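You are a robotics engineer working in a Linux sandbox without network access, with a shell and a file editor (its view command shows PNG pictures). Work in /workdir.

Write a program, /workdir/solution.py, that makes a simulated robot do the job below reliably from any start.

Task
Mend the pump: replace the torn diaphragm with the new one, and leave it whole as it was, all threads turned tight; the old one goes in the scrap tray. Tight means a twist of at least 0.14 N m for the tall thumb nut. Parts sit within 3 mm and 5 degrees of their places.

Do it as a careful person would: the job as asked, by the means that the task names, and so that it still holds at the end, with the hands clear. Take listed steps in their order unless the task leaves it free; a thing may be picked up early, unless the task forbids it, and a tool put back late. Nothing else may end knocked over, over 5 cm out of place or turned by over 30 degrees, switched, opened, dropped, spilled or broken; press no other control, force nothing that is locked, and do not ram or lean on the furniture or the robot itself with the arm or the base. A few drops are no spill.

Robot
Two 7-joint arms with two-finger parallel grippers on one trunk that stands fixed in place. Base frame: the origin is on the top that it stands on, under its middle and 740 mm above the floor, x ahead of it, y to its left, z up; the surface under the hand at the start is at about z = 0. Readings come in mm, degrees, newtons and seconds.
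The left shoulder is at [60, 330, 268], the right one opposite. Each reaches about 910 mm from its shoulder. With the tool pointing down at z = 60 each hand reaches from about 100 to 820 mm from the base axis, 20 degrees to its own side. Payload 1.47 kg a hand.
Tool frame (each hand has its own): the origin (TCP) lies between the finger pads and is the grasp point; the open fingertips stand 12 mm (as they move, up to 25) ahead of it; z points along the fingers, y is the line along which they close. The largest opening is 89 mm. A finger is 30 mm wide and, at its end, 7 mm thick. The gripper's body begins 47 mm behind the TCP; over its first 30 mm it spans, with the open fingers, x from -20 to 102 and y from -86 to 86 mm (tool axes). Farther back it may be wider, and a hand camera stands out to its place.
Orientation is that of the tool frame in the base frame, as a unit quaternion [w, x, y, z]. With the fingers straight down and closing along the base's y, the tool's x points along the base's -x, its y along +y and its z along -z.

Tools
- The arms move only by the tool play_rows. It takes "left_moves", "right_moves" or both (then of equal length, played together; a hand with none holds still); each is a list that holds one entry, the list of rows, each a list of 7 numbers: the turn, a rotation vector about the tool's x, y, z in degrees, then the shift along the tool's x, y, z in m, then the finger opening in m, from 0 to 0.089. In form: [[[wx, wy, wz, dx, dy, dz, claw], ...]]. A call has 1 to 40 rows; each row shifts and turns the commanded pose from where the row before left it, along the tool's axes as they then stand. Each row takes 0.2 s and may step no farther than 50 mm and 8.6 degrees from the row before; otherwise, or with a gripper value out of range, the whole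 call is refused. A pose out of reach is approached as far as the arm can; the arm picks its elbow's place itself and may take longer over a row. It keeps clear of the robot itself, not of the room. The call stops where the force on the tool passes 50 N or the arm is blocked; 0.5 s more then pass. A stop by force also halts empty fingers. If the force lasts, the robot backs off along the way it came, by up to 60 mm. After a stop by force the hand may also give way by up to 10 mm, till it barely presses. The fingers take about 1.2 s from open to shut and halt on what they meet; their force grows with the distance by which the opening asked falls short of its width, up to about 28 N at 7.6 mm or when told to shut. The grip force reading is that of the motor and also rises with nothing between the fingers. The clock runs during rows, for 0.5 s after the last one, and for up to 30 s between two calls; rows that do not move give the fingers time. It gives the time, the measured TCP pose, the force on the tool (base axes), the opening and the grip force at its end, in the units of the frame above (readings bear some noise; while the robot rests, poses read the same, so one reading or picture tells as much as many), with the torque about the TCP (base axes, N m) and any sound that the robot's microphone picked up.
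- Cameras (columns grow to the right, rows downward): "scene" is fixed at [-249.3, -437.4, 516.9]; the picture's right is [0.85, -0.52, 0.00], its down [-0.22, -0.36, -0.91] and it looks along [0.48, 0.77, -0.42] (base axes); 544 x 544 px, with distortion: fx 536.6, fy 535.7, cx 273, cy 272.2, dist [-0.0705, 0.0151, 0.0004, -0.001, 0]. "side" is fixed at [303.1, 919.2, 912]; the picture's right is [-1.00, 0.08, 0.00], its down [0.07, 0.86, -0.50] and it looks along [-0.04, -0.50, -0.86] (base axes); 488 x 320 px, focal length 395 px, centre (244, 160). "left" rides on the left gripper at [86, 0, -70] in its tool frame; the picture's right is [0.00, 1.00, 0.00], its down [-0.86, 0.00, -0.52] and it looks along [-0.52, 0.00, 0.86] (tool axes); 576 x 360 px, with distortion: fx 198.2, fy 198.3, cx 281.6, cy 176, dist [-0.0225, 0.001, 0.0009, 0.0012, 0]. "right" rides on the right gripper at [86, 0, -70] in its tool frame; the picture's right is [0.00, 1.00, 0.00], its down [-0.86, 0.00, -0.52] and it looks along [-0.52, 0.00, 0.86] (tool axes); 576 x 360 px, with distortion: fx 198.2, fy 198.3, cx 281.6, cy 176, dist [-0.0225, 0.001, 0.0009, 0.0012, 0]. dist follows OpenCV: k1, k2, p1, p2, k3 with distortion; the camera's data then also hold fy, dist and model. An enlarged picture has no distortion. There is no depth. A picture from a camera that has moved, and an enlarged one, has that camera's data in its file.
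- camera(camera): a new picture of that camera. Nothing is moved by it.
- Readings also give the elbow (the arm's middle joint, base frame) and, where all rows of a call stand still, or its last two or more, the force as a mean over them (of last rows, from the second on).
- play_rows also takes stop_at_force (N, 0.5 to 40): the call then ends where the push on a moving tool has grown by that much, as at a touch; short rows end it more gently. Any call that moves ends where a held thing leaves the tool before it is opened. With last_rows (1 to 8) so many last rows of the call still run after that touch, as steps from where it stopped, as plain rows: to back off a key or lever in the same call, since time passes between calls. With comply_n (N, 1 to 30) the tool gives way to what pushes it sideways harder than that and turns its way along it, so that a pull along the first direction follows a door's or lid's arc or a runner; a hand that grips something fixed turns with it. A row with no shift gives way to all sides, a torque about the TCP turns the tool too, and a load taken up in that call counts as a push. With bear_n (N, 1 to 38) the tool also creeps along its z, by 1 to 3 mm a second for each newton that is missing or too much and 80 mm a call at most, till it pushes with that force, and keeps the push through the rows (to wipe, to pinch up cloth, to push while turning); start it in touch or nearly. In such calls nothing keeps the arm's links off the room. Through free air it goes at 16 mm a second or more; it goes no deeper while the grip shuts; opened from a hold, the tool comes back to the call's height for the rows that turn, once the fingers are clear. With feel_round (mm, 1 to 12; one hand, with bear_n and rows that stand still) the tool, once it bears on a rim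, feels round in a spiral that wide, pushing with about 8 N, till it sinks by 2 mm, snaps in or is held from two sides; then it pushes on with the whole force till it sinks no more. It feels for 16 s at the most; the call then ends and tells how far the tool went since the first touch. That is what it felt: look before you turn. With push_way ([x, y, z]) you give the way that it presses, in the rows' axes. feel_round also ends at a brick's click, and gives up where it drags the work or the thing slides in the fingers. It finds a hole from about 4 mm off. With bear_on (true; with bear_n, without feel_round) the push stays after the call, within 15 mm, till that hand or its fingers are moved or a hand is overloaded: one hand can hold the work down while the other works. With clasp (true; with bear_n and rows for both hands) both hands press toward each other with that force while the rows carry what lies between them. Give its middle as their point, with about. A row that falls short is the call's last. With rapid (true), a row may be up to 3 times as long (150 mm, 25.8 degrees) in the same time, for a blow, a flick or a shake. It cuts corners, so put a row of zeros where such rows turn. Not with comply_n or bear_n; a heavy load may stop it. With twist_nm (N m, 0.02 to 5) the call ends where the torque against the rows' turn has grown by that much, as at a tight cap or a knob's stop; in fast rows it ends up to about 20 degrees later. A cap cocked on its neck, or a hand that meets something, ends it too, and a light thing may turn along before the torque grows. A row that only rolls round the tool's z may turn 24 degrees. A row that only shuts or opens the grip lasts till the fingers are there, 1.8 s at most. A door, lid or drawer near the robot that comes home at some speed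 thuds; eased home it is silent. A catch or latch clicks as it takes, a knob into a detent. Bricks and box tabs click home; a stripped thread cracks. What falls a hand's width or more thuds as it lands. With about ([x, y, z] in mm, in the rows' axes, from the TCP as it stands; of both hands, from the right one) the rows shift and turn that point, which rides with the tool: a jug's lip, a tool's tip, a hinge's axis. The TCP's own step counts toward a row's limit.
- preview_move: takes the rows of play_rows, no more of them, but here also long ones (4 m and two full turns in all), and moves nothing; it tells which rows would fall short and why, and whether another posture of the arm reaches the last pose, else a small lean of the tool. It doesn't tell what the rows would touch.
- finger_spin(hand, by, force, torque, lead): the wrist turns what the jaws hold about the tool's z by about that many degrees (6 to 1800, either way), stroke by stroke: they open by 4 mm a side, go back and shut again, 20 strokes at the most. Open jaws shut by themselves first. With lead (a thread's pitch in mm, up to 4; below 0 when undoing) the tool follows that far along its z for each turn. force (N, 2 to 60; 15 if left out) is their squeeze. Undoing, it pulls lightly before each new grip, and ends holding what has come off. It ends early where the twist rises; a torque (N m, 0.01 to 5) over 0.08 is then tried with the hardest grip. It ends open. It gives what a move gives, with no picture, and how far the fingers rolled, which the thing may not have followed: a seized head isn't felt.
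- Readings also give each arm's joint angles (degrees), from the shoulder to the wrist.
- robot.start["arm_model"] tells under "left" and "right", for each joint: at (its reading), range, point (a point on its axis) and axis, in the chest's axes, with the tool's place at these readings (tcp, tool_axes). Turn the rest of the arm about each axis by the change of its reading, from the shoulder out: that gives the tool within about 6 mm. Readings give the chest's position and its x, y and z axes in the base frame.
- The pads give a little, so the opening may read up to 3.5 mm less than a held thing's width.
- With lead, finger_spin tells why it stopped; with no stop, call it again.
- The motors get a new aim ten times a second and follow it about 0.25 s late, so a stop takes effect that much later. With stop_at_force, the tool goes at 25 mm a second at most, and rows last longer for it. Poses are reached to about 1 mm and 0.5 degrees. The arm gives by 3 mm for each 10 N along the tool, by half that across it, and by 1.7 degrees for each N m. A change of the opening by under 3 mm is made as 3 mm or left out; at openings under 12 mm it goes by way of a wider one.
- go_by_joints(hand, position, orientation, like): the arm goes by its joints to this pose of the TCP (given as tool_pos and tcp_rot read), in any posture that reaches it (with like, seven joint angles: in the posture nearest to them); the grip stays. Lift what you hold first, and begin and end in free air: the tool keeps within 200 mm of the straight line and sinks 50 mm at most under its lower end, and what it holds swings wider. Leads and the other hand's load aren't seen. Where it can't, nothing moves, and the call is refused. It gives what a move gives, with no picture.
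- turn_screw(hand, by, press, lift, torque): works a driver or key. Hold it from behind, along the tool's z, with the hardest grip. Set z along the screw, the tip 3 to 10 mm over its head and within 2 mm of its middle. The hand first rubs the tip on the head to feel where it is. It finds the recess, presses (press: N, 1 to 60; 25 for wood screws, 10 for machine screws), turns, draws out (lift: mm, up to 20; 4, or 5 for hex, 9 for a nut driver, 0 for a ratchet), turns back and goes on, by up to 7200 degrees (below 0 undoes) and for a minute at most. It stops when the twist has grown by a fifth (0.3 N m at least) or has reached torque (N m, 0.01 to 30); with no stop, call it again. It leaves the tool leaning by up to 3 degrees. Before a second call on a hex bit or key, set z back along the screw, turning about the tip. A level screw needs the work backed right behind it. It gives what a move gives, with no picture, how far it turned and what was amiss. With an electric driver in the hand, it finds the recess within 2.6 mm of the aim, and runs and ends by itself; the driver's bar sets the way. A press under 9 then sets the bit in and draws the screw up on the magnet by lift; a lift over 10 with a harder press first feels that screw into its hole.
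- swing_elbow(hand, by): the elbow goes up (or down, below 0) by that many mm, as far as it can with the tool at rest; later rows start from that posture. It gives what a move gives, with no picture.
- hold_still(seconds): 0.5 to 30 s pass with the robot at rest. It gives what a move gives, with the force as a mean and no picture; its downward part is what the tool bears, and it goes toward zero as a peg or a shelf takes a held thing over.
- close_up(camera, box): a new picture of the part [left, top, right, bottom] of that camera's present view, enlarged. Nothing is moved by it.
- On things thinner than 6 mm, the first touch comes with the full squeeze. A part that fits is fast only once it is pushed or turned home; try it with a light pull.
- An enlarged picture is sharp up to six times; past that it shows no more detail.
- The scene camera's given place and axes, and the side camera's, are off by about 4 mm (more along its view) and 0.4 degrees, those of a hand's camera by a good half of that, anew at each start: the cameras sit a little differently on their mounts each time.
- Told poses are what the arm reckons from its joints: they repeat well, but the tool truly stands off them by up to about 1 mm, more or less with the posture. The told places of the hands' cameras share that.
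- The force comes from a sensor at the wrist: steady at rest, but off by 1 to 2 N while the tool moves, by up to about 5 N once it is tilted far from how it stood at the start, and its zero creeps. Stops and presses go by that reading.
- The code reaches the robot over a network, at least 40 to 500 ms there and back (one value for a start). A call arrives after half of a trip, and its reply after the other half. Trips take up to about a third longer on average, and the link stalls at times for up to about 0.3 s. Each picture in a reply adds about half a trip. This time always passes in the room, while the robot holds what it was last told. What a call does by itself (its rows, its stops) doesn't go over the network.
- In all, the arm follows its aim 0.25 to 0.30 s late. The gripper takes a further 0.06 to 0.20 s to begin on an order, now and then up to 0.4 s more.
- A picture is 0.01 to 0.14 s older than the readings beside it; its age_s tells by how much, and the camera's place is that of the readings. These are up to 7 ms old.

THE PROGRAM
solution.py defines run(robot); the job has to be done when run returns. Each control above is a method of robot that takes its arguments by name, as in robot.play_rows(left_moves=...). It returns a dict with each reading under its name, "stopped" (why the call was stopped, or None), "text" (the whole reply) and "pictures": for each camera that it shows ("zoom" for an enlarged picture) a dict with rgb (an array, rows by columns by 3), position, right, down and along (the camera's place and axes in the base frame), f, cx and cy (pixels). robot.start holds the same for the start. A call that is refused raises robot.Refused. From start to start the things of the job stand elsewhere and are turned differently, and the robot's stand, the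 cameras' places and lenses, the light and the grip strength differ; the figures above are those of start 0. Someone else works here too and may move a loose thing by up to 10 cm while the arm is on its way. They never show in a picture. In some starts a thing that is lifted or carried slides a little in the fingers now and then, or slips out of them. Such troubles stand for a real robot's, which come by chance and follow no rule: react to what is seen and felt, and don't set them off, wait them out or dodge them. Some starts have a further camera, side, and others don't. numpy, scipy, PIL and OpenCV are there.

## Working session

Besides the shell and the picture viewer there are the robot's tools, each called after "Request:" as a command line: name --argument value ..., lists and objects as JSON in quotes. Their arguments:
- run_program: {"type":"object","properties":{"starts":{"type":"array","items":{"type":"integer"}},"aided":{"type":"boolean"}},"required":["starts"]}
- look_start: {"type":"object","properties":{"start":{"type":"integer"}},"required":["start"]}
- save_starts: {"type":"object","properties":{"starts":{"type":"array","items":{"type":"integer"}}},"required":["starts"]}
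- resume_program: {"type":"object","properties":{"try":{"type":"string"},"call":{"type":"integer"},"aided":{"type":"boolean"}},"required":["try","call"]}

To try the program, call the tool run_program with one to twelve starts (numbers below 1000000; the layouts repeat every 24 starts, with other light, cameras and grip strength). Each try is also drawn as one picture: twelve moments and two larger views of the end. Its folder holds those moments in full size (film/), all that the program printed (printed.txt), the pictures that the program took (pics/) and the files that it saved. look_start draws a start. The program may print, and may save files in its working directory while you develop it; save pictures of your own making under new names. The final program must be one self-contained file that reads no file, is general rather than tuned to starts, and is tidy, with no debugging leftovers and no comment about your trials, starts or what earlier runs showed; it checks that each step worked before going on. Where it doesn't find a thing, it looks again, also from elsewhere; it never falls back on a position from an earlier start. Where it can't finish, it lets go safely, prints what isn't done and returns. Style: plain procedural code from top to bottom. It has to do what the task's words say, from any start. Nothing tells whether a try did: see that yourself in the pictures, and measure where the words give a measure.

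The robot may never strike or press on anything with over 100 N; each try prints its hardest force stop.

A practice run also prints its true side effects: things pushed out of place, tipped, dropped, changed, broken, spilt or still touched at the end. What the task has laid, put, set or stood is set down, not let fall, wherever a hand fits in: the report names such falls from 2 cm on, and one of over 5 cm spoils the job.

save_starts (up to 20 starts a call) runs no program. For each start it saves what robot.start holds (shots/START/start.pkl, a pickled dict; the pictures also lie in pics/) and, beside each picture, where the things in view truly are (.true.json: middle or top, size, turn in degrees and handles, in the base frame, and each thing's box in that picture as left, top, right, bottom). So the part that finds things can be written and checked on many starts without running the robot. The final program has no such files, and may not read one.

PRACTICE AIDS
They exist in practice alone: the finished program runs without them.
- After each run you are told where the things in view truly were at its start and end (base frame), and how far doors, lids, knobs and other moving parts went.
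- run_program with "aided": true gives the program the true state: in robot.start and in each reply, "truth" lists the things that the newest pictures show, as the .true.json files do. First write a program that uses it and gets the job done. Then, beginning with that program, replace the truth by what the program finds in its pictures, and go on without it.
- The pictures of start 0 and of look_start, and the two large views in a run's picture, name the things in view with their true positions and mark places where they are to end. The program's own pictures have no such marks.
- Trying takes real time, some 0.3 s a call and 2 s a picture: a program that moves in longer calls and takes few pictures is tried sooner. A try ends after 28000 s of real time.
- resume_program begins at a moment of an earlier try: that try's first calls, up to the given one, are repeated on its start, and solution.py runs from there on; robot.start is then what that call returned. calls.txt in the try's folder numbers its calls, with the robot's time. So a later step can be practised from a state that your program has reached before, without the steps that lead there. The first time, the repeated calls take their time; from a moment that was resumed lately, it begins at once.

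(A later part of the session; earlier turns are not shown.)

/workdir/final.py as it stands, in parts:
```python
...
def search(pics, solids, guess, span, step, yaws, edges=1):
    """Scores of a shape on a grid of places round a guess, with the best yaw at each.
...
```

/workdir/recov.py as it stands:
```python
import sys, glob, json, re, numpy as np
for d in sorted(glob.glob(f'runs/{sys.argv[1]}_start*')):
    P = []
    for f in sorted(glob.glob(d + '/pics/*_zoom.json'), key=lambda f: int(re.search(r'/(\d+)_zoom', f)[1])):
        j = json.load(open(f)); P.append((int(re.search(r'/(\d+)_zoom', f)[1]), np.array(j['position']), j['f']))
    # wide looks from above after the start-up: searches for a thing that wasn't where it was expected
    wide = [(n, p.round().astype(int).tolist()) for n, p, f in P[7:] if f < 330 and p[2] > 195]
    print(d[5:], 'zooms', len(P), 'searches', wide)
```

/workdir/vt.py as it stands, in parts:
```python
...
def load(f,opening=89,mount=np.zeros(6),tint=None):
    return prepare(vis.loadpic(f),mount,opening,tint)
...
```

Request:
run_program --starts '[3363,3365,3369,3371,3374,3375,3377,3379,3380,3381,3382,3383]'

```text
start 3363: the program ran to its end; ended at 1334 s after 552 calls; force stops 0; side effects: none; picture: runs/056_start3363/film.png
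truly, at the start (base frame, mm): vacuum pump middle [196.0, 204.0, 78.0], turned -177.0 degrees; new diaphragm middle [-137.0, 106.0, 25.0], turned -118.0 degrees; valve plate middle [136.0, 201.0, 119.0], turned -177.0 degrees; pump head middle [129.0, 201.0, 139.0], turned -177.0 degrees; tall thumb nut middle [138.0, 162.0, 154.0], turned -177.0 degrees; tall thumb nut middle [171.0, 219.0, 154.0], turned -177.0 degrees; tall thumb nut middle [100.0, 216.0, 154.0], turned -177.0 degrees; scrap top [429.0, 645.0, 4.0], turned -122.0 degrees; pump leaflet middle [428.0, 41.0, 133.0], turned -139.0 degrees; scrap tray middle [429.0, 645.0, 13.0], turned -122.0 degrees
truly, at the end (base frame, mm): vacuum pump middle [195.0, 204.0, 78.0], turned -177.0 degrees; new diaphragm middle [135.0, 202.0, 107.0], turned -41.0 degrees; valve plate middle [135.0, 202.0, 119.0], turned -177.0 degrees; pump head middle [127.0, 202.0, 139.0], turned -177.0 degrees; tall thumb nut middle [137.0, 162.0, 154.0], turned -138.0 degrees; tall thumb nut middle [170.0, 219.0, 154.0], turned -156.0 degrees; tall thumb nut middle [99.0, 216.0, 154.0], turned 32.0 degrees; torn diaphragm middle [430.0, 647.0, 11.0], turned -79.0 degrees; scrap top [430.0, 645.0, 4.0], turned -122.0 degrees; spares board middle [-137.0, 106.0, 9.0], turned -118.0 degrees; pump leaflet middle [428.0, 41.0, 133.0], turned -139.0 degrees
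The pump is mended and the torn diaphragm lies in the scrap tray.

start 3365: the program ran to its end; ended at 1212 s after 646 calls; force stops 0; side effects: none; picture: runs/056_start3365/film.png
truly, at the start (base frame, mm): vacuum pump middle [147.0, -99.0, 78.0], turned 80.0 degrees; new diaphragm middle [198.0, 96.0, 25.0], turned 81.0 degrees; valve plate middle [157.0, -40.0, 119.0], turned 80.0 degrees; pump head middle [159.0, -33.0, 139.0], turned 80.0 degrees; tall thumb nut middle [119.0, -33.0, 154.0], turned 80.0 degrees; tall thumb nut middle [167.0, -78.0, 154.0], turned 80.0 degrees; tall thumb nut middle [180.0, -8.0, 154.0], turned 80.0 degrees; scrap top [231.0, -621.0, 4.0], turned 75.0 degrees; spares board middle [198.0, 96.0, 9.0], turned 81.0 degrees; scrap tray middle [231.0, -621.0, 13.0], turned 75.0 degrees
truly, at the end (base frame, mm): vacuum pump middle [147.0, -99.0, 78.0], turned 80.0 degrees; new diaphragm middle [158.0, -39.0, 107.0], turned 60.0 degrees; valve plate middle [158.0, -40.0, 119.0], turned 80.0 degrees; pump head middle [158.0, -33.0, 139.0], turned 80.0 degrees; tall thumb nut middle [119.0, -33.0, 154.0], turned -106.0 degrees; tall thumb nut middle [167.0, -78.0, 154.0], turned -104.0 degrees; tall thumb nut middle [180.0, -8.0, 154.0], turned -31.0 degrees; torn diaphragm middle [238.0, -647.0, 11.0], turned -46.0 degrees; scrap top [233.0, -643.0, 4.0], turned 75.0 degrees; spares board middle [198.0, 97.0, 9.0], turned 81.0 degrees
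The pump is mended and the torn diaphragm lies in the scrap tray.

start 3369: the program ran to its end; ended at 1033 s after 540 calls; force stops 0; side effects: none; picture: runs/056_start3369/film.png
truly, at the start (base frame, mm): vacuum pump middle [255.0, 211.0, 78.0], turned -146.0 degrees; new diaphragm middle [-163.0, 8.0, 25.0], turned -159.0 degrees; valve plate middle [205.0, 177.0, 119.0], turned -146.0 degrees; pump head middle [199.0, 173.0, 139.0], turned -146.0 degrees; tall thumb nut middle [227.0, 145.0, 154.0], turned -146.0 degrees; tall thumb nut middle [225.0, 210.0, 154.0], turned -146.0 degrees; tall thumb nut middle [166.0, 171.0, 154.0], turned -146.0 degrees; scrap top [361.0, 568.0, 4.0], turned -153.0 degrees; pump leaflet middle [384.0, 7.0, 133.0], turned -135.0 degrees; scrap tray middle [361.0, 568.0, 13.0], turned -153.0 degrees
truly, at the end (base frame, mm): vacuum pump middle [254.0, 211.0, 78.0], turned -146.0 degrees; new diaphragm middle [204.0, 177.0, 107.0], turned -82.0 degrees; valve plate middle [204.0, 177.0, 119.0], turned -145.0 degrees; pump head middle [198.0, 174.0, 139.0], turned -146.0 degrees; tall thumb nut middle [226.0, 145.0, 154.0], turned -38.0 degrees; tall thumb nut middle [224.0, 211.0, 154.0], turned 43.0 degrees; tall thumb nut middle [166.0, 171.0, 154.0], turned 69.0 degrees; torn diaphragm middle [359.0, 573.0, 11.0], turned -64.0 degrees; scrap top [361.0, 569.0, 4.0], turned -153.0 degrees; pump leaflet middle [384.0, 7.0, 133.0], turned -135.0 degrees
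The pump is mended and the torn diaphragm lies in the scrap tray.

start 3371: the program ran to its end; ended at 1144 s after 500 calls; force stops 0; side effects: none; picture: runs/056_start3371/film.png
truly, at the start (base frame, mm): vacuum pump middle [259.0, 190.0, 78.0], turned -140.0 degrees; new diaphragm middle [-108.0, 113.0, 25.0], turned -152.0 degrees; valve plate middle [213.0, 151.0, 119.0], turned -140.0 degrees; pump head middle [207.0, 146.0, 139.0], turned -140.0 degrees; tall thumb nut middle [238.0, 121.0, 154.0], turned -140.0 degrees; tall thumb nut middle [229.0, 186.0, 154.0], turned -140.0 degrees; tall thumb nut middle [175.0, 141.0, 154.0], turned -140.0 degrees; scrap top [474.0, 606.0, 4.0], turned -128.0 degrees; pump leaflet middle [456.0, 86.0, 133.0], turned -126.0 degrees; scrap tray middle [474.0, 606.0, 13.0], turned -128.0 degrees
truly, at the end (base frame, mm): vacuum pump middle [259.0, 190.0, 78.0], turned -140.0 degrees; new diaphragm middle [213.0, 150.0, 107.0], turned -81.0 degrees; valve plate middle [213.0, 151.0, 119.0], turned -139.0 degrees; pump head middle [207.0, 146.0, 139.0], turned -140.0 degrees; tall thumb nut middle [238.0, 121.0, 154.0], turned 10.0 degrees; tall thumb nut middle [229.0, 186.0, 154.0], turned 41.0 degrees; tall thumb nut middle [175.0, 141.0, 154.0], turned 56.0 degrees; torn diaphragm middle [471.0, 609.0, 11.0], turned -54.0 degrees; scrap top [475.0, 606.0, 4.0], turned -128.0 degrees; pump leaflet middle [456.0, 86.0, 133.0], turned -126.0 degrees; spares board middle [-109.0, 113.0, 9.0], turned -152.0 degrees
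The pump is mended and the torn diaphragm lies in the scrap tray.

start 3374: the program ran to its end; ended at 947 s after 508 calls; force stops 0; side effects: none; picture: runs/056_start3374/film.png
truly, at the start (base frame, mm): vacuum pump middle [163.0, 91.0, 78.0], turned -78.0 degrees; new diaphragm middle [103.0, -108.0, 25.0], turned -84.0 degrees; valve plate middle [175.0, 32.0, 119.0], turned -78.0 degrees; pump head middle [176.0, 25.0, 139.0], turned -78.0 degrees; tall thumb nut middle [213.0, 40.0, 154.0], turned -78.0 degrees; tall thumb nut middle [151.0, 63.0, 154.0], turned -78.0 degrees; tall thumb nut middle [166.0, -6.0, 154.0], turned -78.0 degrees; scrap top [105.0, 642.0, 4.0], turned -82.0 degrees; pump leaflet middle [430.0, 364.0, 133.0], turned -102.0 degrees
truly, at the end (base frame, mm): vacuum pump middle [163.0, 90.0, 78.0], turned -78.0 degrees; new diaphragm middle [175.0, 32.0, 107.0], turned -59.0 degrees; valve plate middle [175.0, 32.0, 119.0], turned -78.0 degrees; pump head middle [177.0, 24.0, 139.0], turned -78.0 degrees; tall thumb nut middle [213.0, 40.0, 154.0], turned -166.0 degrees; tall thumb nut middle [152.0, 63.0, 154.0], turned 82.0 degrees; tall thumb nut middle [166.0, -6.0, 154.0], turned 81.0 degrees; torn diaphragm middle [103.0, 643.0, 11.0], turned 69.0 degrees; scrap top [105.0, 643.0, 4.0], turned -82.0 degrees; spares board middle [102.0, -108.0, 9.0], turned -84.0 degrees
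The pump is mended and the torn diaphragm lies in the scrap tray.

start 3375: the program ran to its end; ended at 1147 s after 534 calls; force stops 0; side effects: none; picture: runs/056_start3375/film.png
truly, at the start (base frame, mm): vacuum pump middle [157.0, -141.0, 78.0], turned 84.0 degrees; new diaphragm middle [254.0, 185.0, 25.0], turned 112.0 degrees; valve plate middle [164.0, -82.0, 119.0], turned 84.0 degrees; pump head middle [165.0, -74.0, 139.0], turned 84.0 degrees; tall thumb nut middle [125.0, -77.0, 154.0], turned 84.0 degrees; tall thumb nut middle [176.0, -119.0, 154.0], turned 84.0 degrees; tall thumb nut middle [184.0, -48.0, 154.0], turned 84.0 degrees; scrap top [133.0, -488.0, 4.0], turned 57.0 degrees; spares board middle [254.0, 185.0, 9.0], turned 112.0 degrees
truly, at the end (base frame, mm): vacuum pump middle [157.0, -141.0, 78.0], turned 84.0 degrees; new diaphragm middle [164.0, -82.0, 107.0], turned 131.0 degrees; valve plate middle [164.0, -81.0, 119.0], turned 84.0 degrees; pump head middle [165.0, -74.0, 139.0], turned 84.0 degrees; tall thumb nut middle [125.0, -77.0, 154.0], turned -62.0 degrees; tall thumb nut middle [176.0, -118.0, 154.0], turned -81.0 degrees; tall thumb nut middle [184.0, -48.0, 154.0], turned -106.0 degrees; torn diaphragm middle [129.0, -507.0, 11.0], turned -71.0 degrees; scrap top [134.0, -488.0, 4.0], turned 57.0 degrees
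The pump is mended and the torn diaphragm lies in the scrap tray.

start 3377: the program ran to its end; ended at 1012 s after 531 calls; force stops 0; side effects: none; picture: runs/056_start3377/film.png
truly, at the start (base frame, mm): vacuum pump middle [248.0, 274.0, 78.0], turned -113.0 degrees; new diaphragm middle [-122.0, 97.0, 25.0], turned -136.0 degrees; valve plate middle [225.0, 219.0, 119.0], turned -113.0 degrees; pump head middle [222.0, 212.0, 139.0], turned -113.0 degrees; tall thumb nut middle [261.0, 203.0, 154.0], turned -113.0 degrees; tall thumb nut middle [223.0, 258.0, 154.0], turned -113.0 degrees; tall thumb nut middle [196.0, 193.0, 154.0], turned -113.0 degrees; scrap top [395.0, 667.0, 4.0], turned -130.0 degrees; pump leaflet middle [501.0, 135.0, 133.0], turned -117.0 degrees
truly, at the end (base frame, mm): vacuum pump middle [248.0, 274.0, 78.0], turned -114.0 degrees; new diaphragm middle [224.0, 220.0, 107.0], turned -48.0 degrees; valve plate middle [224.0, 219.0, 119.0], turned -114.0 degrees; pump head middle [221.0, 212.0, 139.0], turned -113.0 degrees; tall thumb nut middle [259.0, 204.0, 154.0], turned 97.0 degrees; tall thumb nut middle [223.0, 258.0, 154.0], turned 51.0 degrees; tall thumb nut middle [194.0, 194.0, 154.0], turned -44.0 degrees; torn diaphragm middle [394.0, 669.0, 11.0], turned -28.0 degrees; scrap top [395.0, 667.0, 4.0], turned -130.0 degrees; pump leaflet middle [501.0, 135.0, 133.0], turned -117.0 degrees
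The pump is mended and the torn diaphragm lies in the scrap tray.

start 3379: the program ran to its end; ended at 1044 s after 507 calls; force stops 0; side effects: none; picture: runs/056_start3379/film.png
truly, at the start (base frame, mm): vacuum pump middle [126.0, 178.0, 78.0], turned -126.0 degrees; new diaphragm middle [-248.0, -5.0, 25.0], turned -149.0 degrees; valve plate middle [91.0, 130.0, 119.0], turned -126.0 degrees; pump head middle [86.0, 124.0, 139.0], turned -126.0 degrees; tall thumb nut middle [122.0, 107.0, 154.0], turned -126.0 degrees; tall thumb nut middle [98.0, 168.0, 154.0], turned -126.0 degrees; tall thumb nut middle [56.0, 111.0, 154.0], turned -126.0 degrees; scrap top [332.0, 511.0, 4.0], turned -155.0 degrees; pump leaflet middle [355.0, -10.0, 133.0], turned -139.0 degrees; scrap tray middle [332.0, 511.0, 13.0], turned -155.0 degrees
truly, at the end (base frame, mm): vacuum pump middle [125.0, 179.0, 78.0], turned -127.0 degrees; new diaphragm middle [89.0, 132.0, 107.0], turned -94.0 degrees; valve plate middle [89.0, 131.0, 119.0], turned -127.0 degrees; pump head middle [84.0, 126.0, 139.0], turned -128.0 degrees; tall thumb nut middle [120.0, 108.0, 154.0], turned 119.0 degrees; tall thumb nut middle [97.0, 170.0, 154.0], turned 50.0 degrees; tall thumb nut middle [55.0, 114.0, 154.0], turned 50.0 degrees; torn diaphragm middle [332.0, 514.0, 11.0], turned -12.0 degrees; scrap top [332.0, 511.0, 4.0], turned -155.0 degrees; pump leaflet middle [355.0, -10.0, 133.0], turned -139.0 degrees
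The pump is mended and the torn diaphragm lies in the scrap tray.

start 3380: the program ran to its end; ended at 1215 s after 559 calls; force stops 0; side effects: none; picture: runs/056_start3380/film.png
truly, at the start (base frame, mm): vacuum pump middle [270.0, 272.0, 78.0], turned -171.0 degrees; new diaphragm middle [-244.0, 40.0, 25.0], turned -137.0 degrees; valve plate middle [211.0, 263.0, 119.0], turned -171.0 degrees; pump head middle [203.0, 261.0, 139.0], turned -171.0 degrees; tall thumb nut middle [217.0, 224.0, 154.0], turned -171.0 degrees; tall thumb nut middle [243.0, 285.0, 154.0], turned -171.0 degrees; tall thumb nut middle [173.0, 273.0, 154.0], turned -171.0 degrees; scrap top [315.0, 559.0, 4.0], turned -130.0 degrees; pump leaflet middle [337.0, -38.0, 133.0], turned -133.0 degrees; scrap tray middle [315.0, 559.0, 13.0], turned -130.0 degrees
truly, at the end (base frame, mm): vacuum pump middle [270.0, 272.0, 78.0], turned -171.0 degrees; new diaphragm middle [210.0, 263.0, 107.0], turned -17.0 degrees; valve plate middle [211.0, 263.0, 119.0], turned -171.0 degrees; pump head middle [204.0, 261.0, 139.0], turned -171.0 degrees; tall thumb nut middle [217.0, 224.0, 154.0], turned -35.0 degrees; tall thumb nut middle [243.0, 285.0, 154.0], turned 28.0 degrees; tall thumb nut middle [173.0, 273.0, 154.0], turned 104.0 degrees; torn diaphragm middle [316.0, 560.0, 11.0], turned -110.0 degrees; scrap top [315.0, 559.0, 4.0], turned -130.0 degrees; pump leaflet middle [337.0, -38.0, 133.0], turned -133.0 degrees
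The pump is mended and the torn diaphragm lies in the scrap tray.

start 3381: the program ran to its end; ended at 980 s after 538 calls; force stops 0; side effects: none; picture: runs/056_start3381/film.png
truly, at the start (base frame, mm): vacuum pump middle [199.0, -86.0, 78.0], turned 159.0 degrees; new diaphragm middle [257.0, 187.0, 25.0], turned 113.0 degrees; valve plate middle [143.0, -64.0, 119.0], turned 159.0 degrees; pump head middle [136.0, -61.0, 139.0], turned 159.0 degrees; tall thumb nut middle [129.0, -100.0, 154.0], turned 159.0 degrees; tall thumb nut middle [182.0, -61.0, 154.0], turned 159.0 degrees; tall thumb nut middle [116.0, -35.0, 154.0], turned 159.0 degrees; scrap top [188.0, -613.0, 4.0], turned 113.0 degrees; spares board middle [257.0, 187.0, 9.0], turned 113.0 degrees
truly, at the end (base frame, mm): vacuum pump middle [199.0, -86.0, 78.0], turned 159.0 degrees; new diaphragm middle [144.0, -64.0, 107.0], turned 113.0 degrees; valve plate middle [142.0, -64.0, 119.0], turned 158.0 degrees; pump head middle [137.0, -61.0, 139.0], turned 158.0 degrees; tall thumb nut middle [129.0, -100.0, 154.0], turned -104.0 degrees; tall thumb nut middle [182.0, -61.0, 154.0], turned -64.0 degrees; tall thumb nut middle [116.0, -35.0, 154.0], turned -48.0 degrees; torn diaphragm middle [189.0, -613.0, 11.0], turned 26.0 degrees; scrap top [189.0, -613.0, 4.0], turned 113.0 degrees; pump leaflet middle [-171.0, -318.0, 133.0], turned 71.0 degrees; spares board middle [257.0, 187.0, 9.0], turned 113.0 degrees
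The pump is mended and the torn diaphragm lies in the scrap tray.

start 3382: the program ran to its end; ended at 1560 s after 576 calls; force stops 0; side effects: none; picture: runs/056_start3382/film.png
truly, at the start (base frame, mm): vacuum pump middle [199.0, 248.0, 78.0], turned -137.0 degrees; new diaphragm middle [-135.0, 115.0, 25.0], turned -139.0 degrees; valve plate middle [155.0, 207.0, 119.0], turned -137.0 degrees; pump head middle [149.0, 202.0, 139.0], turned -137.0 degrees; tall thumb nut middle [181.0, 179.0, 154.0], turned -137.0 degrees; tall thumb nut middle [169.0, 243.0, 154.0], turned -137.0 degrees; tall thumb nut middle [118.0, 195.0, 154.0], turned -137.0 degrees; scrap top [368.0, 618.0, 4.0], turned -114.0 degrees; pump leaflet middle [429.0, 81.0, 133.0], turned -128.0 degrees; scrap tray middle [368.0, 618.0, 13.0], turned -114.0 degrees
truly, at the end (base frame, mm): vacuum pump middle [198.0, 248.0, 78.0], turned -137.0 degrees; new diaphragm middle [155.0, 206.0, 107.0], turned -59.0 degrees; valve plate middle [155.0, 207.0, 119.0], turned -137.0 degrees; pump head middle [149.0, 203.0, 139.0], turned -137.0 degrees; tall thumb nut middle [181.0, 178.0, 154.0], turned -176.0 degrees; tall thumb nut middle [169.0, 243.0, 154.0], turned 118.0 degrees; tall thumb nut middle [117.0, 195.0, 154.0], turned 132.0 degrees; torn diaphragm middle [370.0, 617.0, 11.0], turned -48.0 degrees; scrap top [368.0, 618.0, 4.0], turned -114.0 degrees; pump leaflet middle [436.0, 78.0, 133.0], turned -131.0 degrees; spares board middle [-135.0, 115.0, 9.0], turned -139.0 degrees
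The pump is mended and the torn diaphragm lies in the scrap tray.

start 3383: the program ran to its end; ended at 1864 s after 886 calls; force stops 1, the hardest at 50 N; side effects: none; picture: runs/056_start3383/film.png
truly, at the start (base frame, mm): vacuum pump middle [272.0, 369.0, 78.0], turned 173.0 degrees; new diaphragm middle [-132.0, 115.0, 25.0], turned -120.0 degrees; valve plate middle [213.0, 376.0, 119.0], turned 173.0 degrees; pump head middle [205.0, 377.0, 139.0], turned 173.0 degrees; tall thumb nut middle [208.0, 338.0, 154.0], turned 173.0 degrees; tall thumb nut middle [250.0, 388.0, 154.0], turned 173.0 degrees; tall thumb nut middle [180.0, 397.0, 154.0], turned 173.0 degrees; scrap top [457.0, 613.0, 4.0], turned -154.0 degrees; pump leaflet middle [447.0, 103.0, 133.0], turned -147.0 degrees
truly, at the end (base frame, mm): vacuum pump middle [272.0, 368.0, 78.0], turned 173.0 degrees; new diaphragm middle [211.0, 376.0, 107.0], turned 24.0 degrees; valve plate middle [211.0, 376.0, 119.0], turned 173.0 degrees; pump head middle [204.0, 378.0, 139.0], turned 173.0 degrees; tall thumb nut middle [249.0, 388.0, 154.0], turned 104.0 degrees; tall thumb nut middle [207.0, 338.0, 154.0], turned 170.0 degrees; tall thumb nut middle [179.0, 397.0, 154.0], turned 53.0 degrees; torn diaphragm middle [467.0, 624.0, 11.0], turned -159.0 degrees; scrap top [468.0, 622.0, 4.0], turned -152.0 degrees; pump leaflet middle [447.0, 103.0, 133.0], turned -147.0 degrees
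The pump is mended and the torn diaphragm lies in the scrap tray.
```

View /workdir/runs/055_start3378/film.png

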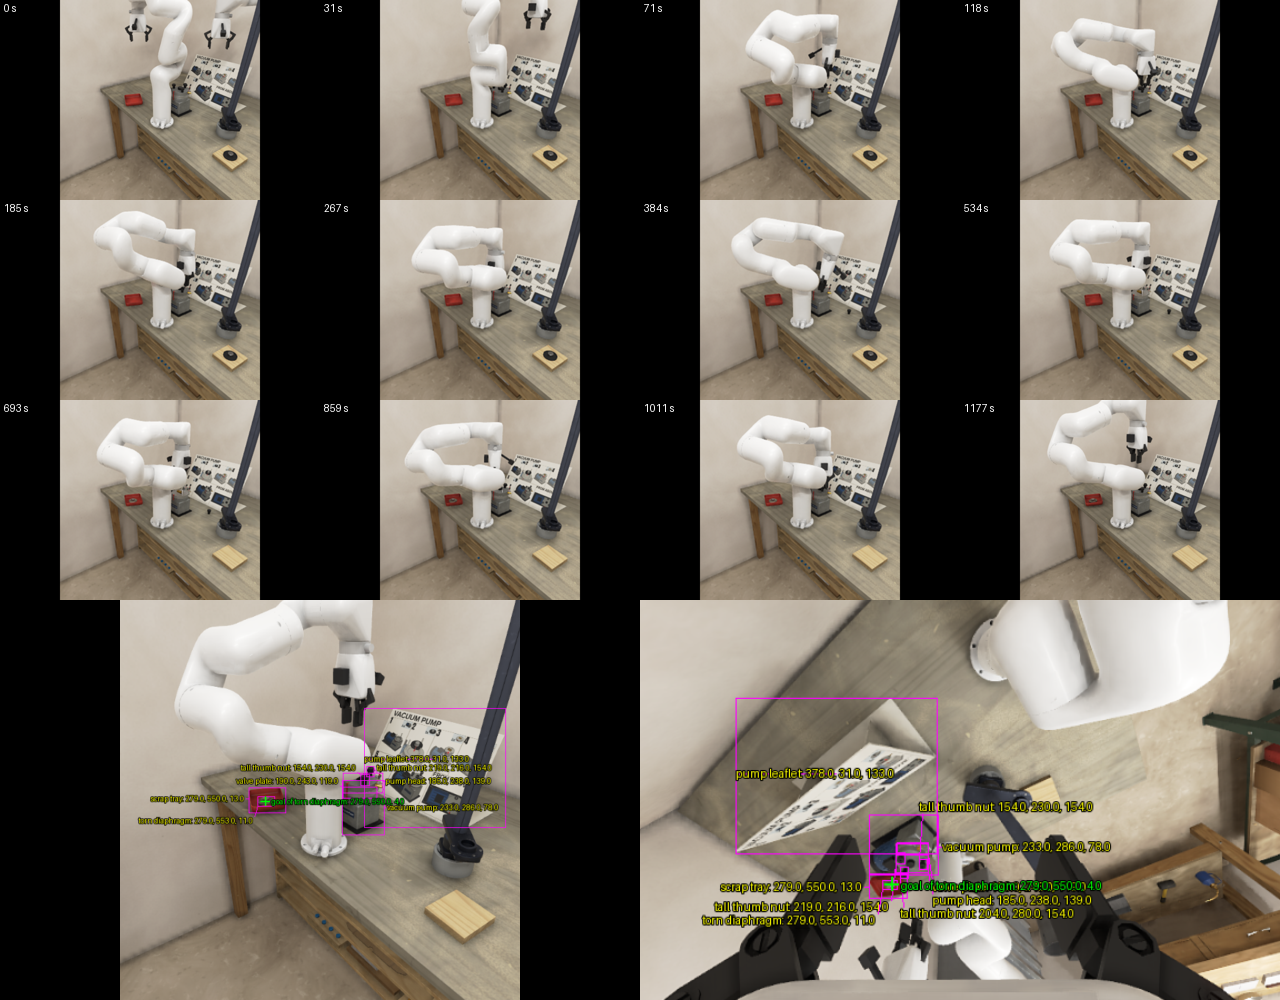

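```bash
cd /workdir; md5sum solution.py; for r in 055 056; do python3 recov.py $r | awk '{print $1,$2,$3}' | tr '\n' ';'; echo; done; for s in 3383 3365 3382; do echo $s: $(ls runs/056_start$s/pics | grep zoom.png | sed 's/_zoom.png//' | tr '\n' ' '); done
```

```text
9efa4cf40681c8894a8c3daf7c04056d  solution.py
055_start3360 zooms 43;055_start3361 zooms 43;055_start3362 zooms 43;055_start3364 zooms 43;055_start3366 zooms 43;055_start3367 zooms 43;055_start3368 zooms 43;055_start3370 zooms 43;055_start3372 zooms 43;055_start3373 zooms 43;055_start3376 zooms 43;055_start3378 zooms 43;
056_start3363 zooms 47;056_start3365 zooms 54;056_start3369 zooms 48;056_start3371 zooms 43;056_start3374 zooms 43;056_start3375 zooms 43;056_start3377 zooms 47;056_start3379 zooms 45;056_start3380 zooms 47;056_start3381 zooms 43;056_start3382 zooms 49;056_start3383 zooms 95;
3383: 047 048 053 060 067 084 100 109 159 172 176 202 212 216 260 274 278 292 298 310 317 327 332 348 364 375 382 383 396 405 406 416 419 422 430 442 448 457 463 469 475 483 489 496 503 511 514 520 526 529 536 539 542 549 557 563 569 575 584 587 594 600 603 606 612 622 642 647 661 662 673 706 713 714 723 766 769 776 784 792 802 805 808 816 824 829 832 838 852 856 879 885 896 897 909
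3365: 055 056 064 071 078 089 100 118 147 161 167 193 206 210 235 250 257 277 298 326 342 360 365 372 376 384 388 396 399 404 418 428 451 467 468 490 502 508 525 529 547 548 560 567 568 576 607 614 615 623 657 666 667 676
3382: 043 044 050 055 060 070 087 104 132 146 150 197 210 214 258 270 275 288 298 311 315 331 336 354 363 375 382 383 396 406 407 417 420 423 426 430 449 460 471 472 483 516 523 524 532 577 586 587 595
```

```bash
cd /workdir; cat > sheet2.py <<'EOF'
import sys, glob, re
from PIL import Image, ImageDraw
run, start, lo, hi = sys.argv[1], sys.argv[2], int(sys.argv[3]), int(sys.argv[4])
num = lambda f: int(re.search(r'/(\d+)_zoom', f)[1])
fs = [f for f in sorted(glob.glob(f'runs/{run}_start{start}/pics/*_zoom.png'), key=num) if lo <= num(f) <= hi]
cols = 8; W = Image.new('RGB', (192 * cols, 120 * ((len(fs) + cols - 1) // cols)))
for k, f in enumerate(fs):
    im = Image.open(f).convert('RGB').resize((192, 120)); ImageDraw.Draw(im).text((3, 3), str(num(f)), fill=(255, 255, 0))
    W.paste(im, (192 * (k % cols), 120 * (k // cols)))
W.save(f'pics/all_{start}.png')
EOF
python3 sheet2.py 056 3383 90 2000; python3 sheet2.py 056 3365 90 2000; python3 sheet2.py 056 3382 90 2000
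```

```text
(no output)
```

View /workdir/pics/all_3383.png

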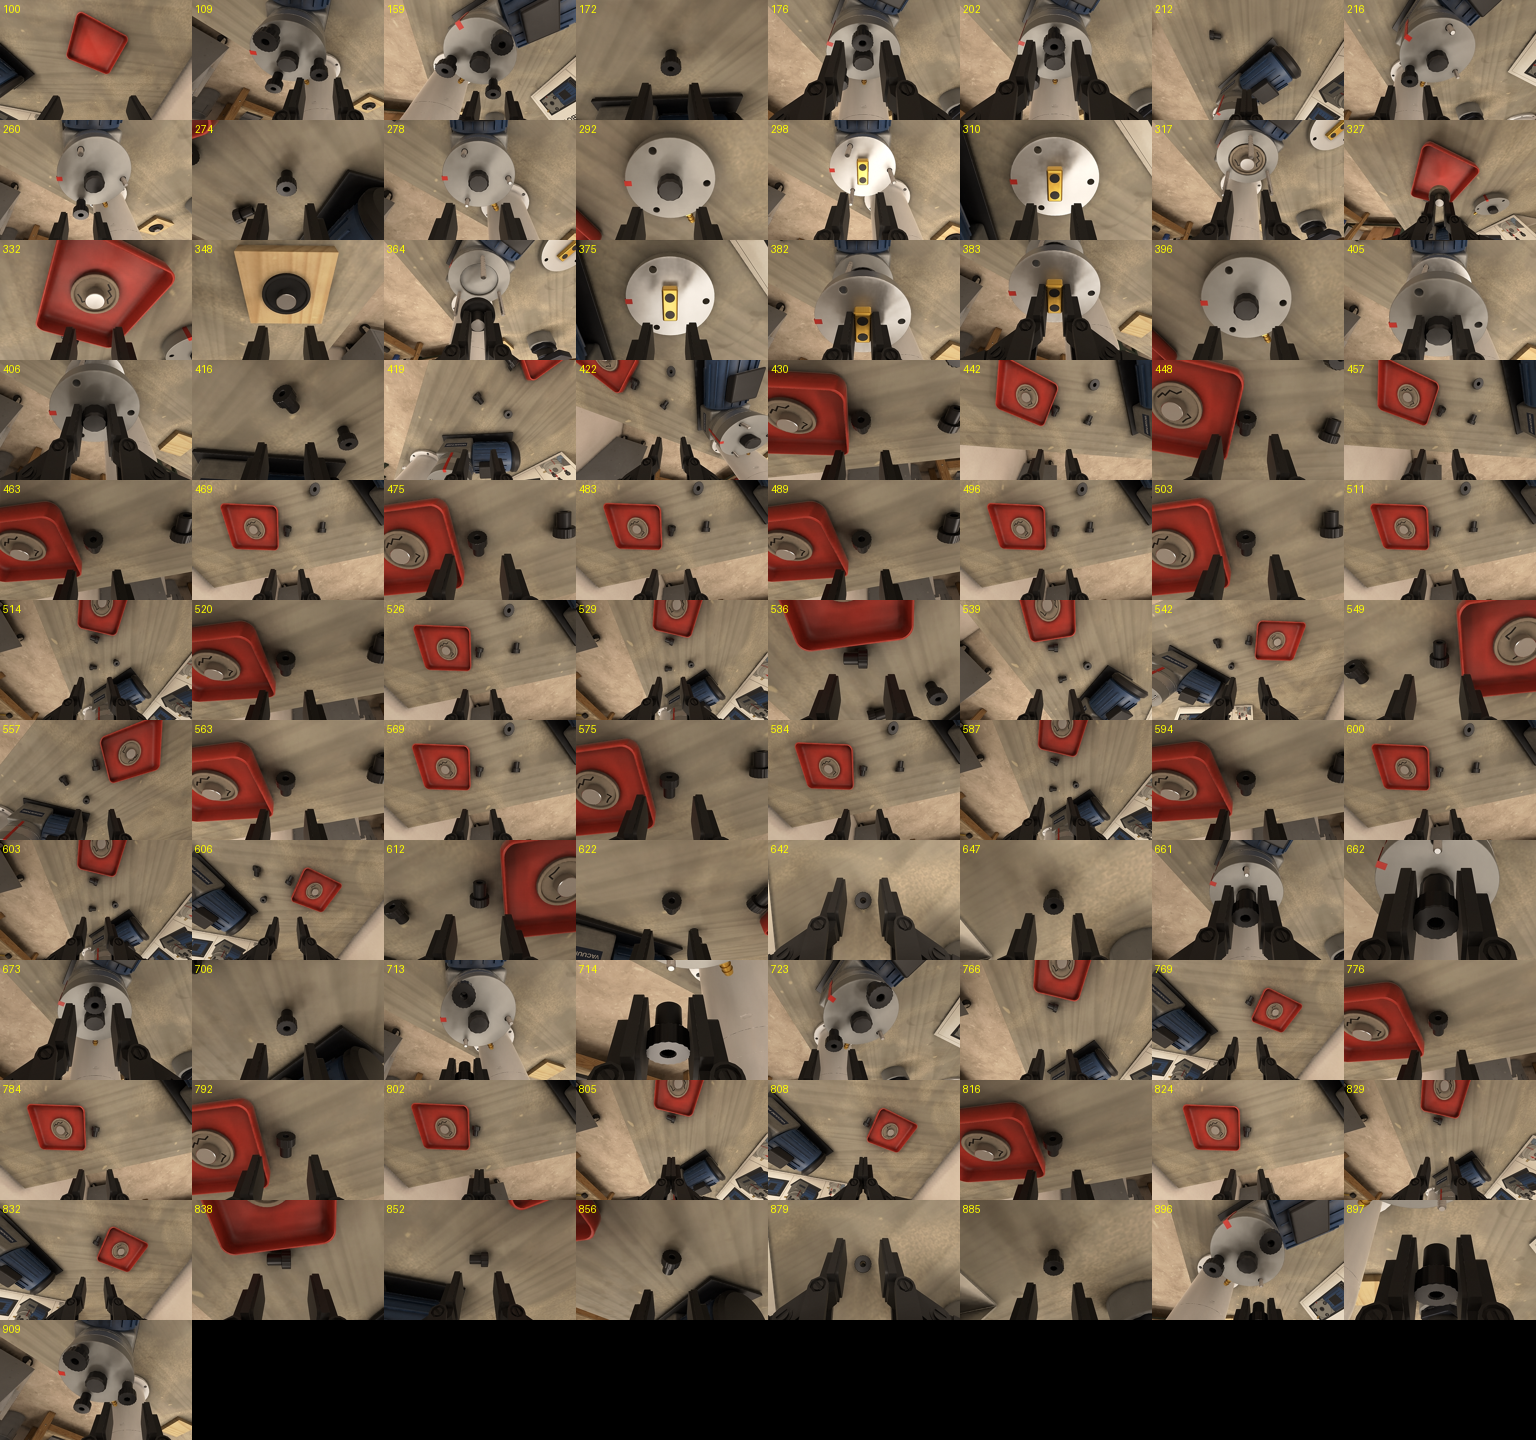

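```bash
cd /workdir; python3 - <<'EOF'
import glob,re,json,numpy as np
from PIL import Image, ImageDraw
num = lambda f: int(re.search(r'/(\d+)_zoom', f)[1])
for s in (3363,3369,3377,3379,3380):
    print(s,[ (num(f), round(json.load(open(f[:-3]+'json'))['position'][2])) for f in sorted(glob.glob(f'runs/056_start{s}/pics/*_zoom.png'),key=num)][7:])
EOF
python3 sheet2.py 056 3365 250 570; python3 sheet2.py 056 3382 270 485; python3 - <<'EOF'
from PIL import Image
a,b=[Image.open(f'/workdir/pics/all_{s}.png') for s in (3365,3382)]
W=Image.new('RGB',(a.width,a.height+b.height+12)); W.paste(a,(0,0)); W.paste(b,(0,a.height+12)); W.save('/workdir/pics/t.png')
EOF
```

```text
3363 [(114, 275), (143, 274), (156, 154), (161, 276), (187, 274), (200, 153), (206, 257), (251, 257), (266, 135), (270, 309), (284, 174), (294, 288), (308, 169), (314, 254), (330, 143), (335, 144), (351, 158), (361, 256), (373, 167), (381, 250), (386, 167), (397, 168), (401, 168), (410, 285), (411, 285), (422, 173), (433, 294), (434, 294), (446, 152), (454, 284), (455, 284), (464, 282), (497, 152), (504, 285), (505, 285), (513, 283), (550, 134), (559, 268), (560, 268), (568, 263)]
3369 [(79, 320), (87, 320), (94, 320), (104, 250), (120, 251), (131, 275), (159, 274), (172, 152), (176, 275), (204, 274), (217, 152), (222, 276), (247, 273), (265, 152), (270, 309), (287, 172), (295, 288), (308, 167), (318, 272), (333, 160), (338, 161), (365, 174), (388, 273), (401, 167), (410, 286), (411, 286), (425, 172), (434, 293), (435, 293), (447, 152), (454, 283), (455, 283), (465, 282), (498, 152), (505, 285), (506, 285), (514, 282), (546, 151), (555, 286), (556, 286), (566, 282)]
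3377 [(110, 275), (138, 273), (151, 153), (158, 276), (185, 274), (198, 156), (203, 276), (230, 274), (242, 280), (258, 275), (271, 153), (275, 309), (291, 173), (296, 288), (310, 167), (320, 272), (334, 161), (340, 161), (354, 175), (366, 273), (382, 168), (392, 287), (393, 287), (408, 172), (417, 251), (423, 172), (432, 294), (433, 294), (442, 152), (449, 284), (450, 284), (459, 282), (491, 152), (498, 285), (499, 285), (507, 281), (540, 152), (547, 285), (548, 285), (557, 282)]
3379 [(109, 275), (137, 274), (151, 153), (155, 275), (181, 274), (194, 152), (201, 275), (227, 274), (240, 152), (244, 309), (258, 173), (268, 288), (286, 169), (297, 272), (311, 160), (316, 162), (334, 175), (345, 274), (362, 167), (375, 286), (376, 286), (387, 172), (390, 251), (394, 172), (403, 294), (404, 294), (417, 152), (424, 284), (425, 284), (433, 281), (464, 152), (473, 285), (474, 285), (482, 281), (514, 152), (521, 284), (522, 284), (531, 281)]
3380 [(108, 276), (137, 275), (151, 153), (157, 276), (184, 274), (197, 153), (201, 256), (246, 256), (259, 135), (266, 309), (280, 180), (286, 287), (302, 168), (309, 255), (320, 142), (326, 143), (347, 157), (362, 257), (378, 167), (387, 286), (388, 286), (399, 173), (409, 252), (415, 173), (426, 173), (429, 172), (439, 293), (440, 294), (452, 152), (459, 284), (460, 284), (470, 282), (506, 152), (513, 285), (514, 285), (523, 283), (558, 134), (565, 268), (566, 268), (574, 264)]
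```

View /workdir/pics/t.png

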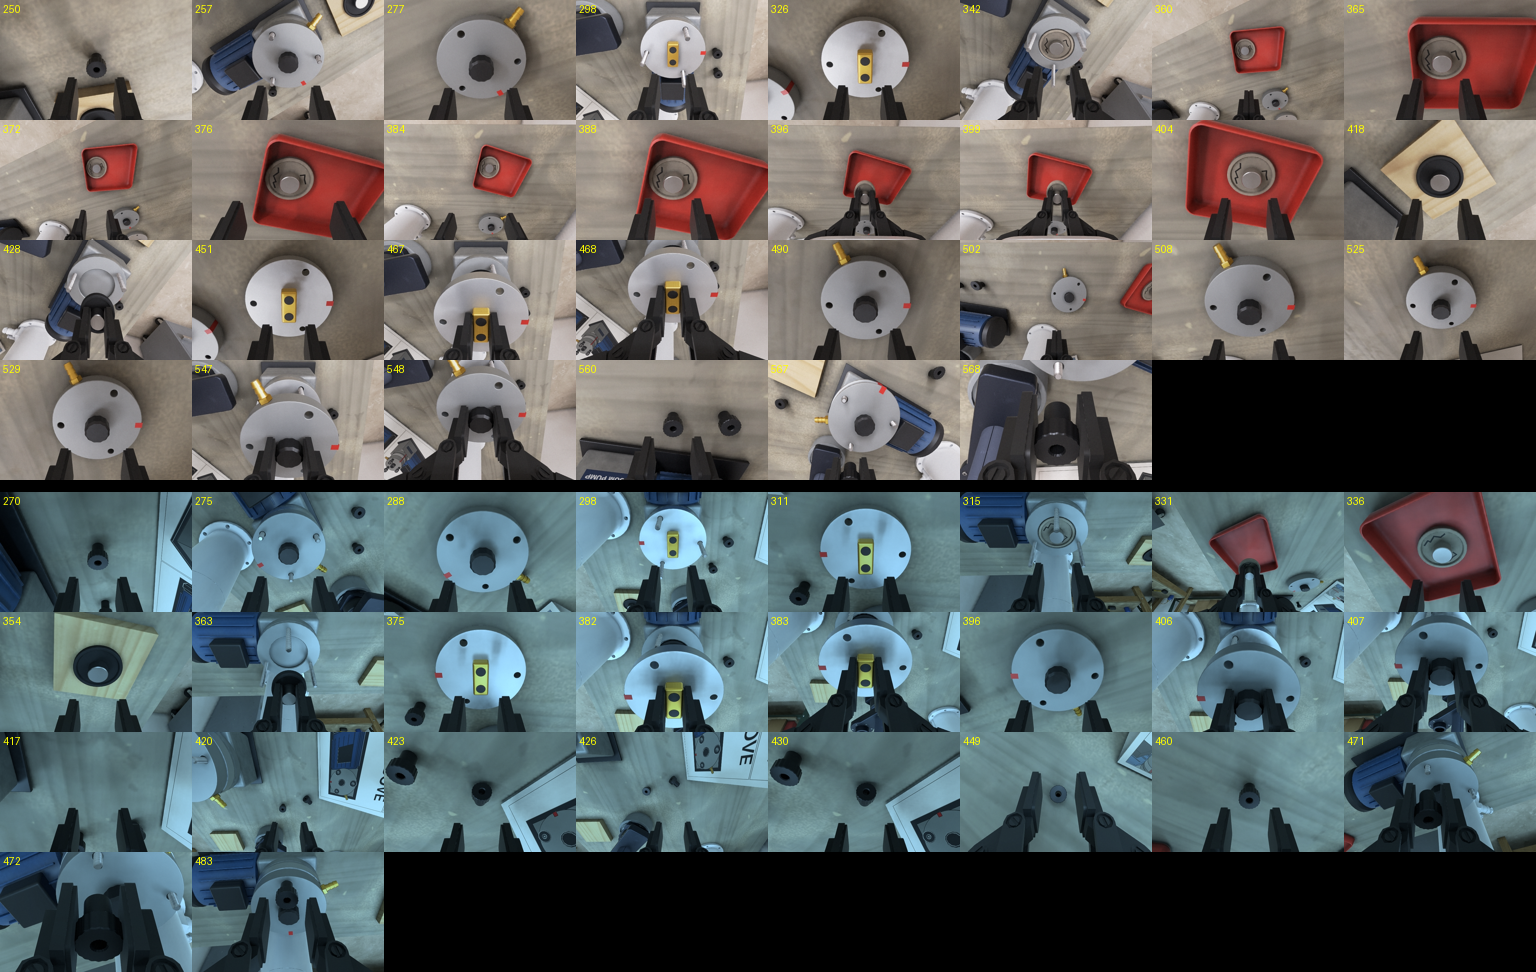

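```bash
cd /workdir && md5sum solution.py solution_055.py && python3 -m py_compile solution.py && echo compiled && wc -l solution.py && grep -nE "open\(|truth|pickle|imwrite|imread|np\.load|np\.save" solution.py; echo "grep done"
```

```text
9efa4cf40681c8894a8c3daf7c04056d  solution.py
9efa4cf40681c8894a8c3daf7c04056d  solution_055.py
compiled
1607 solution.py
grep done
```

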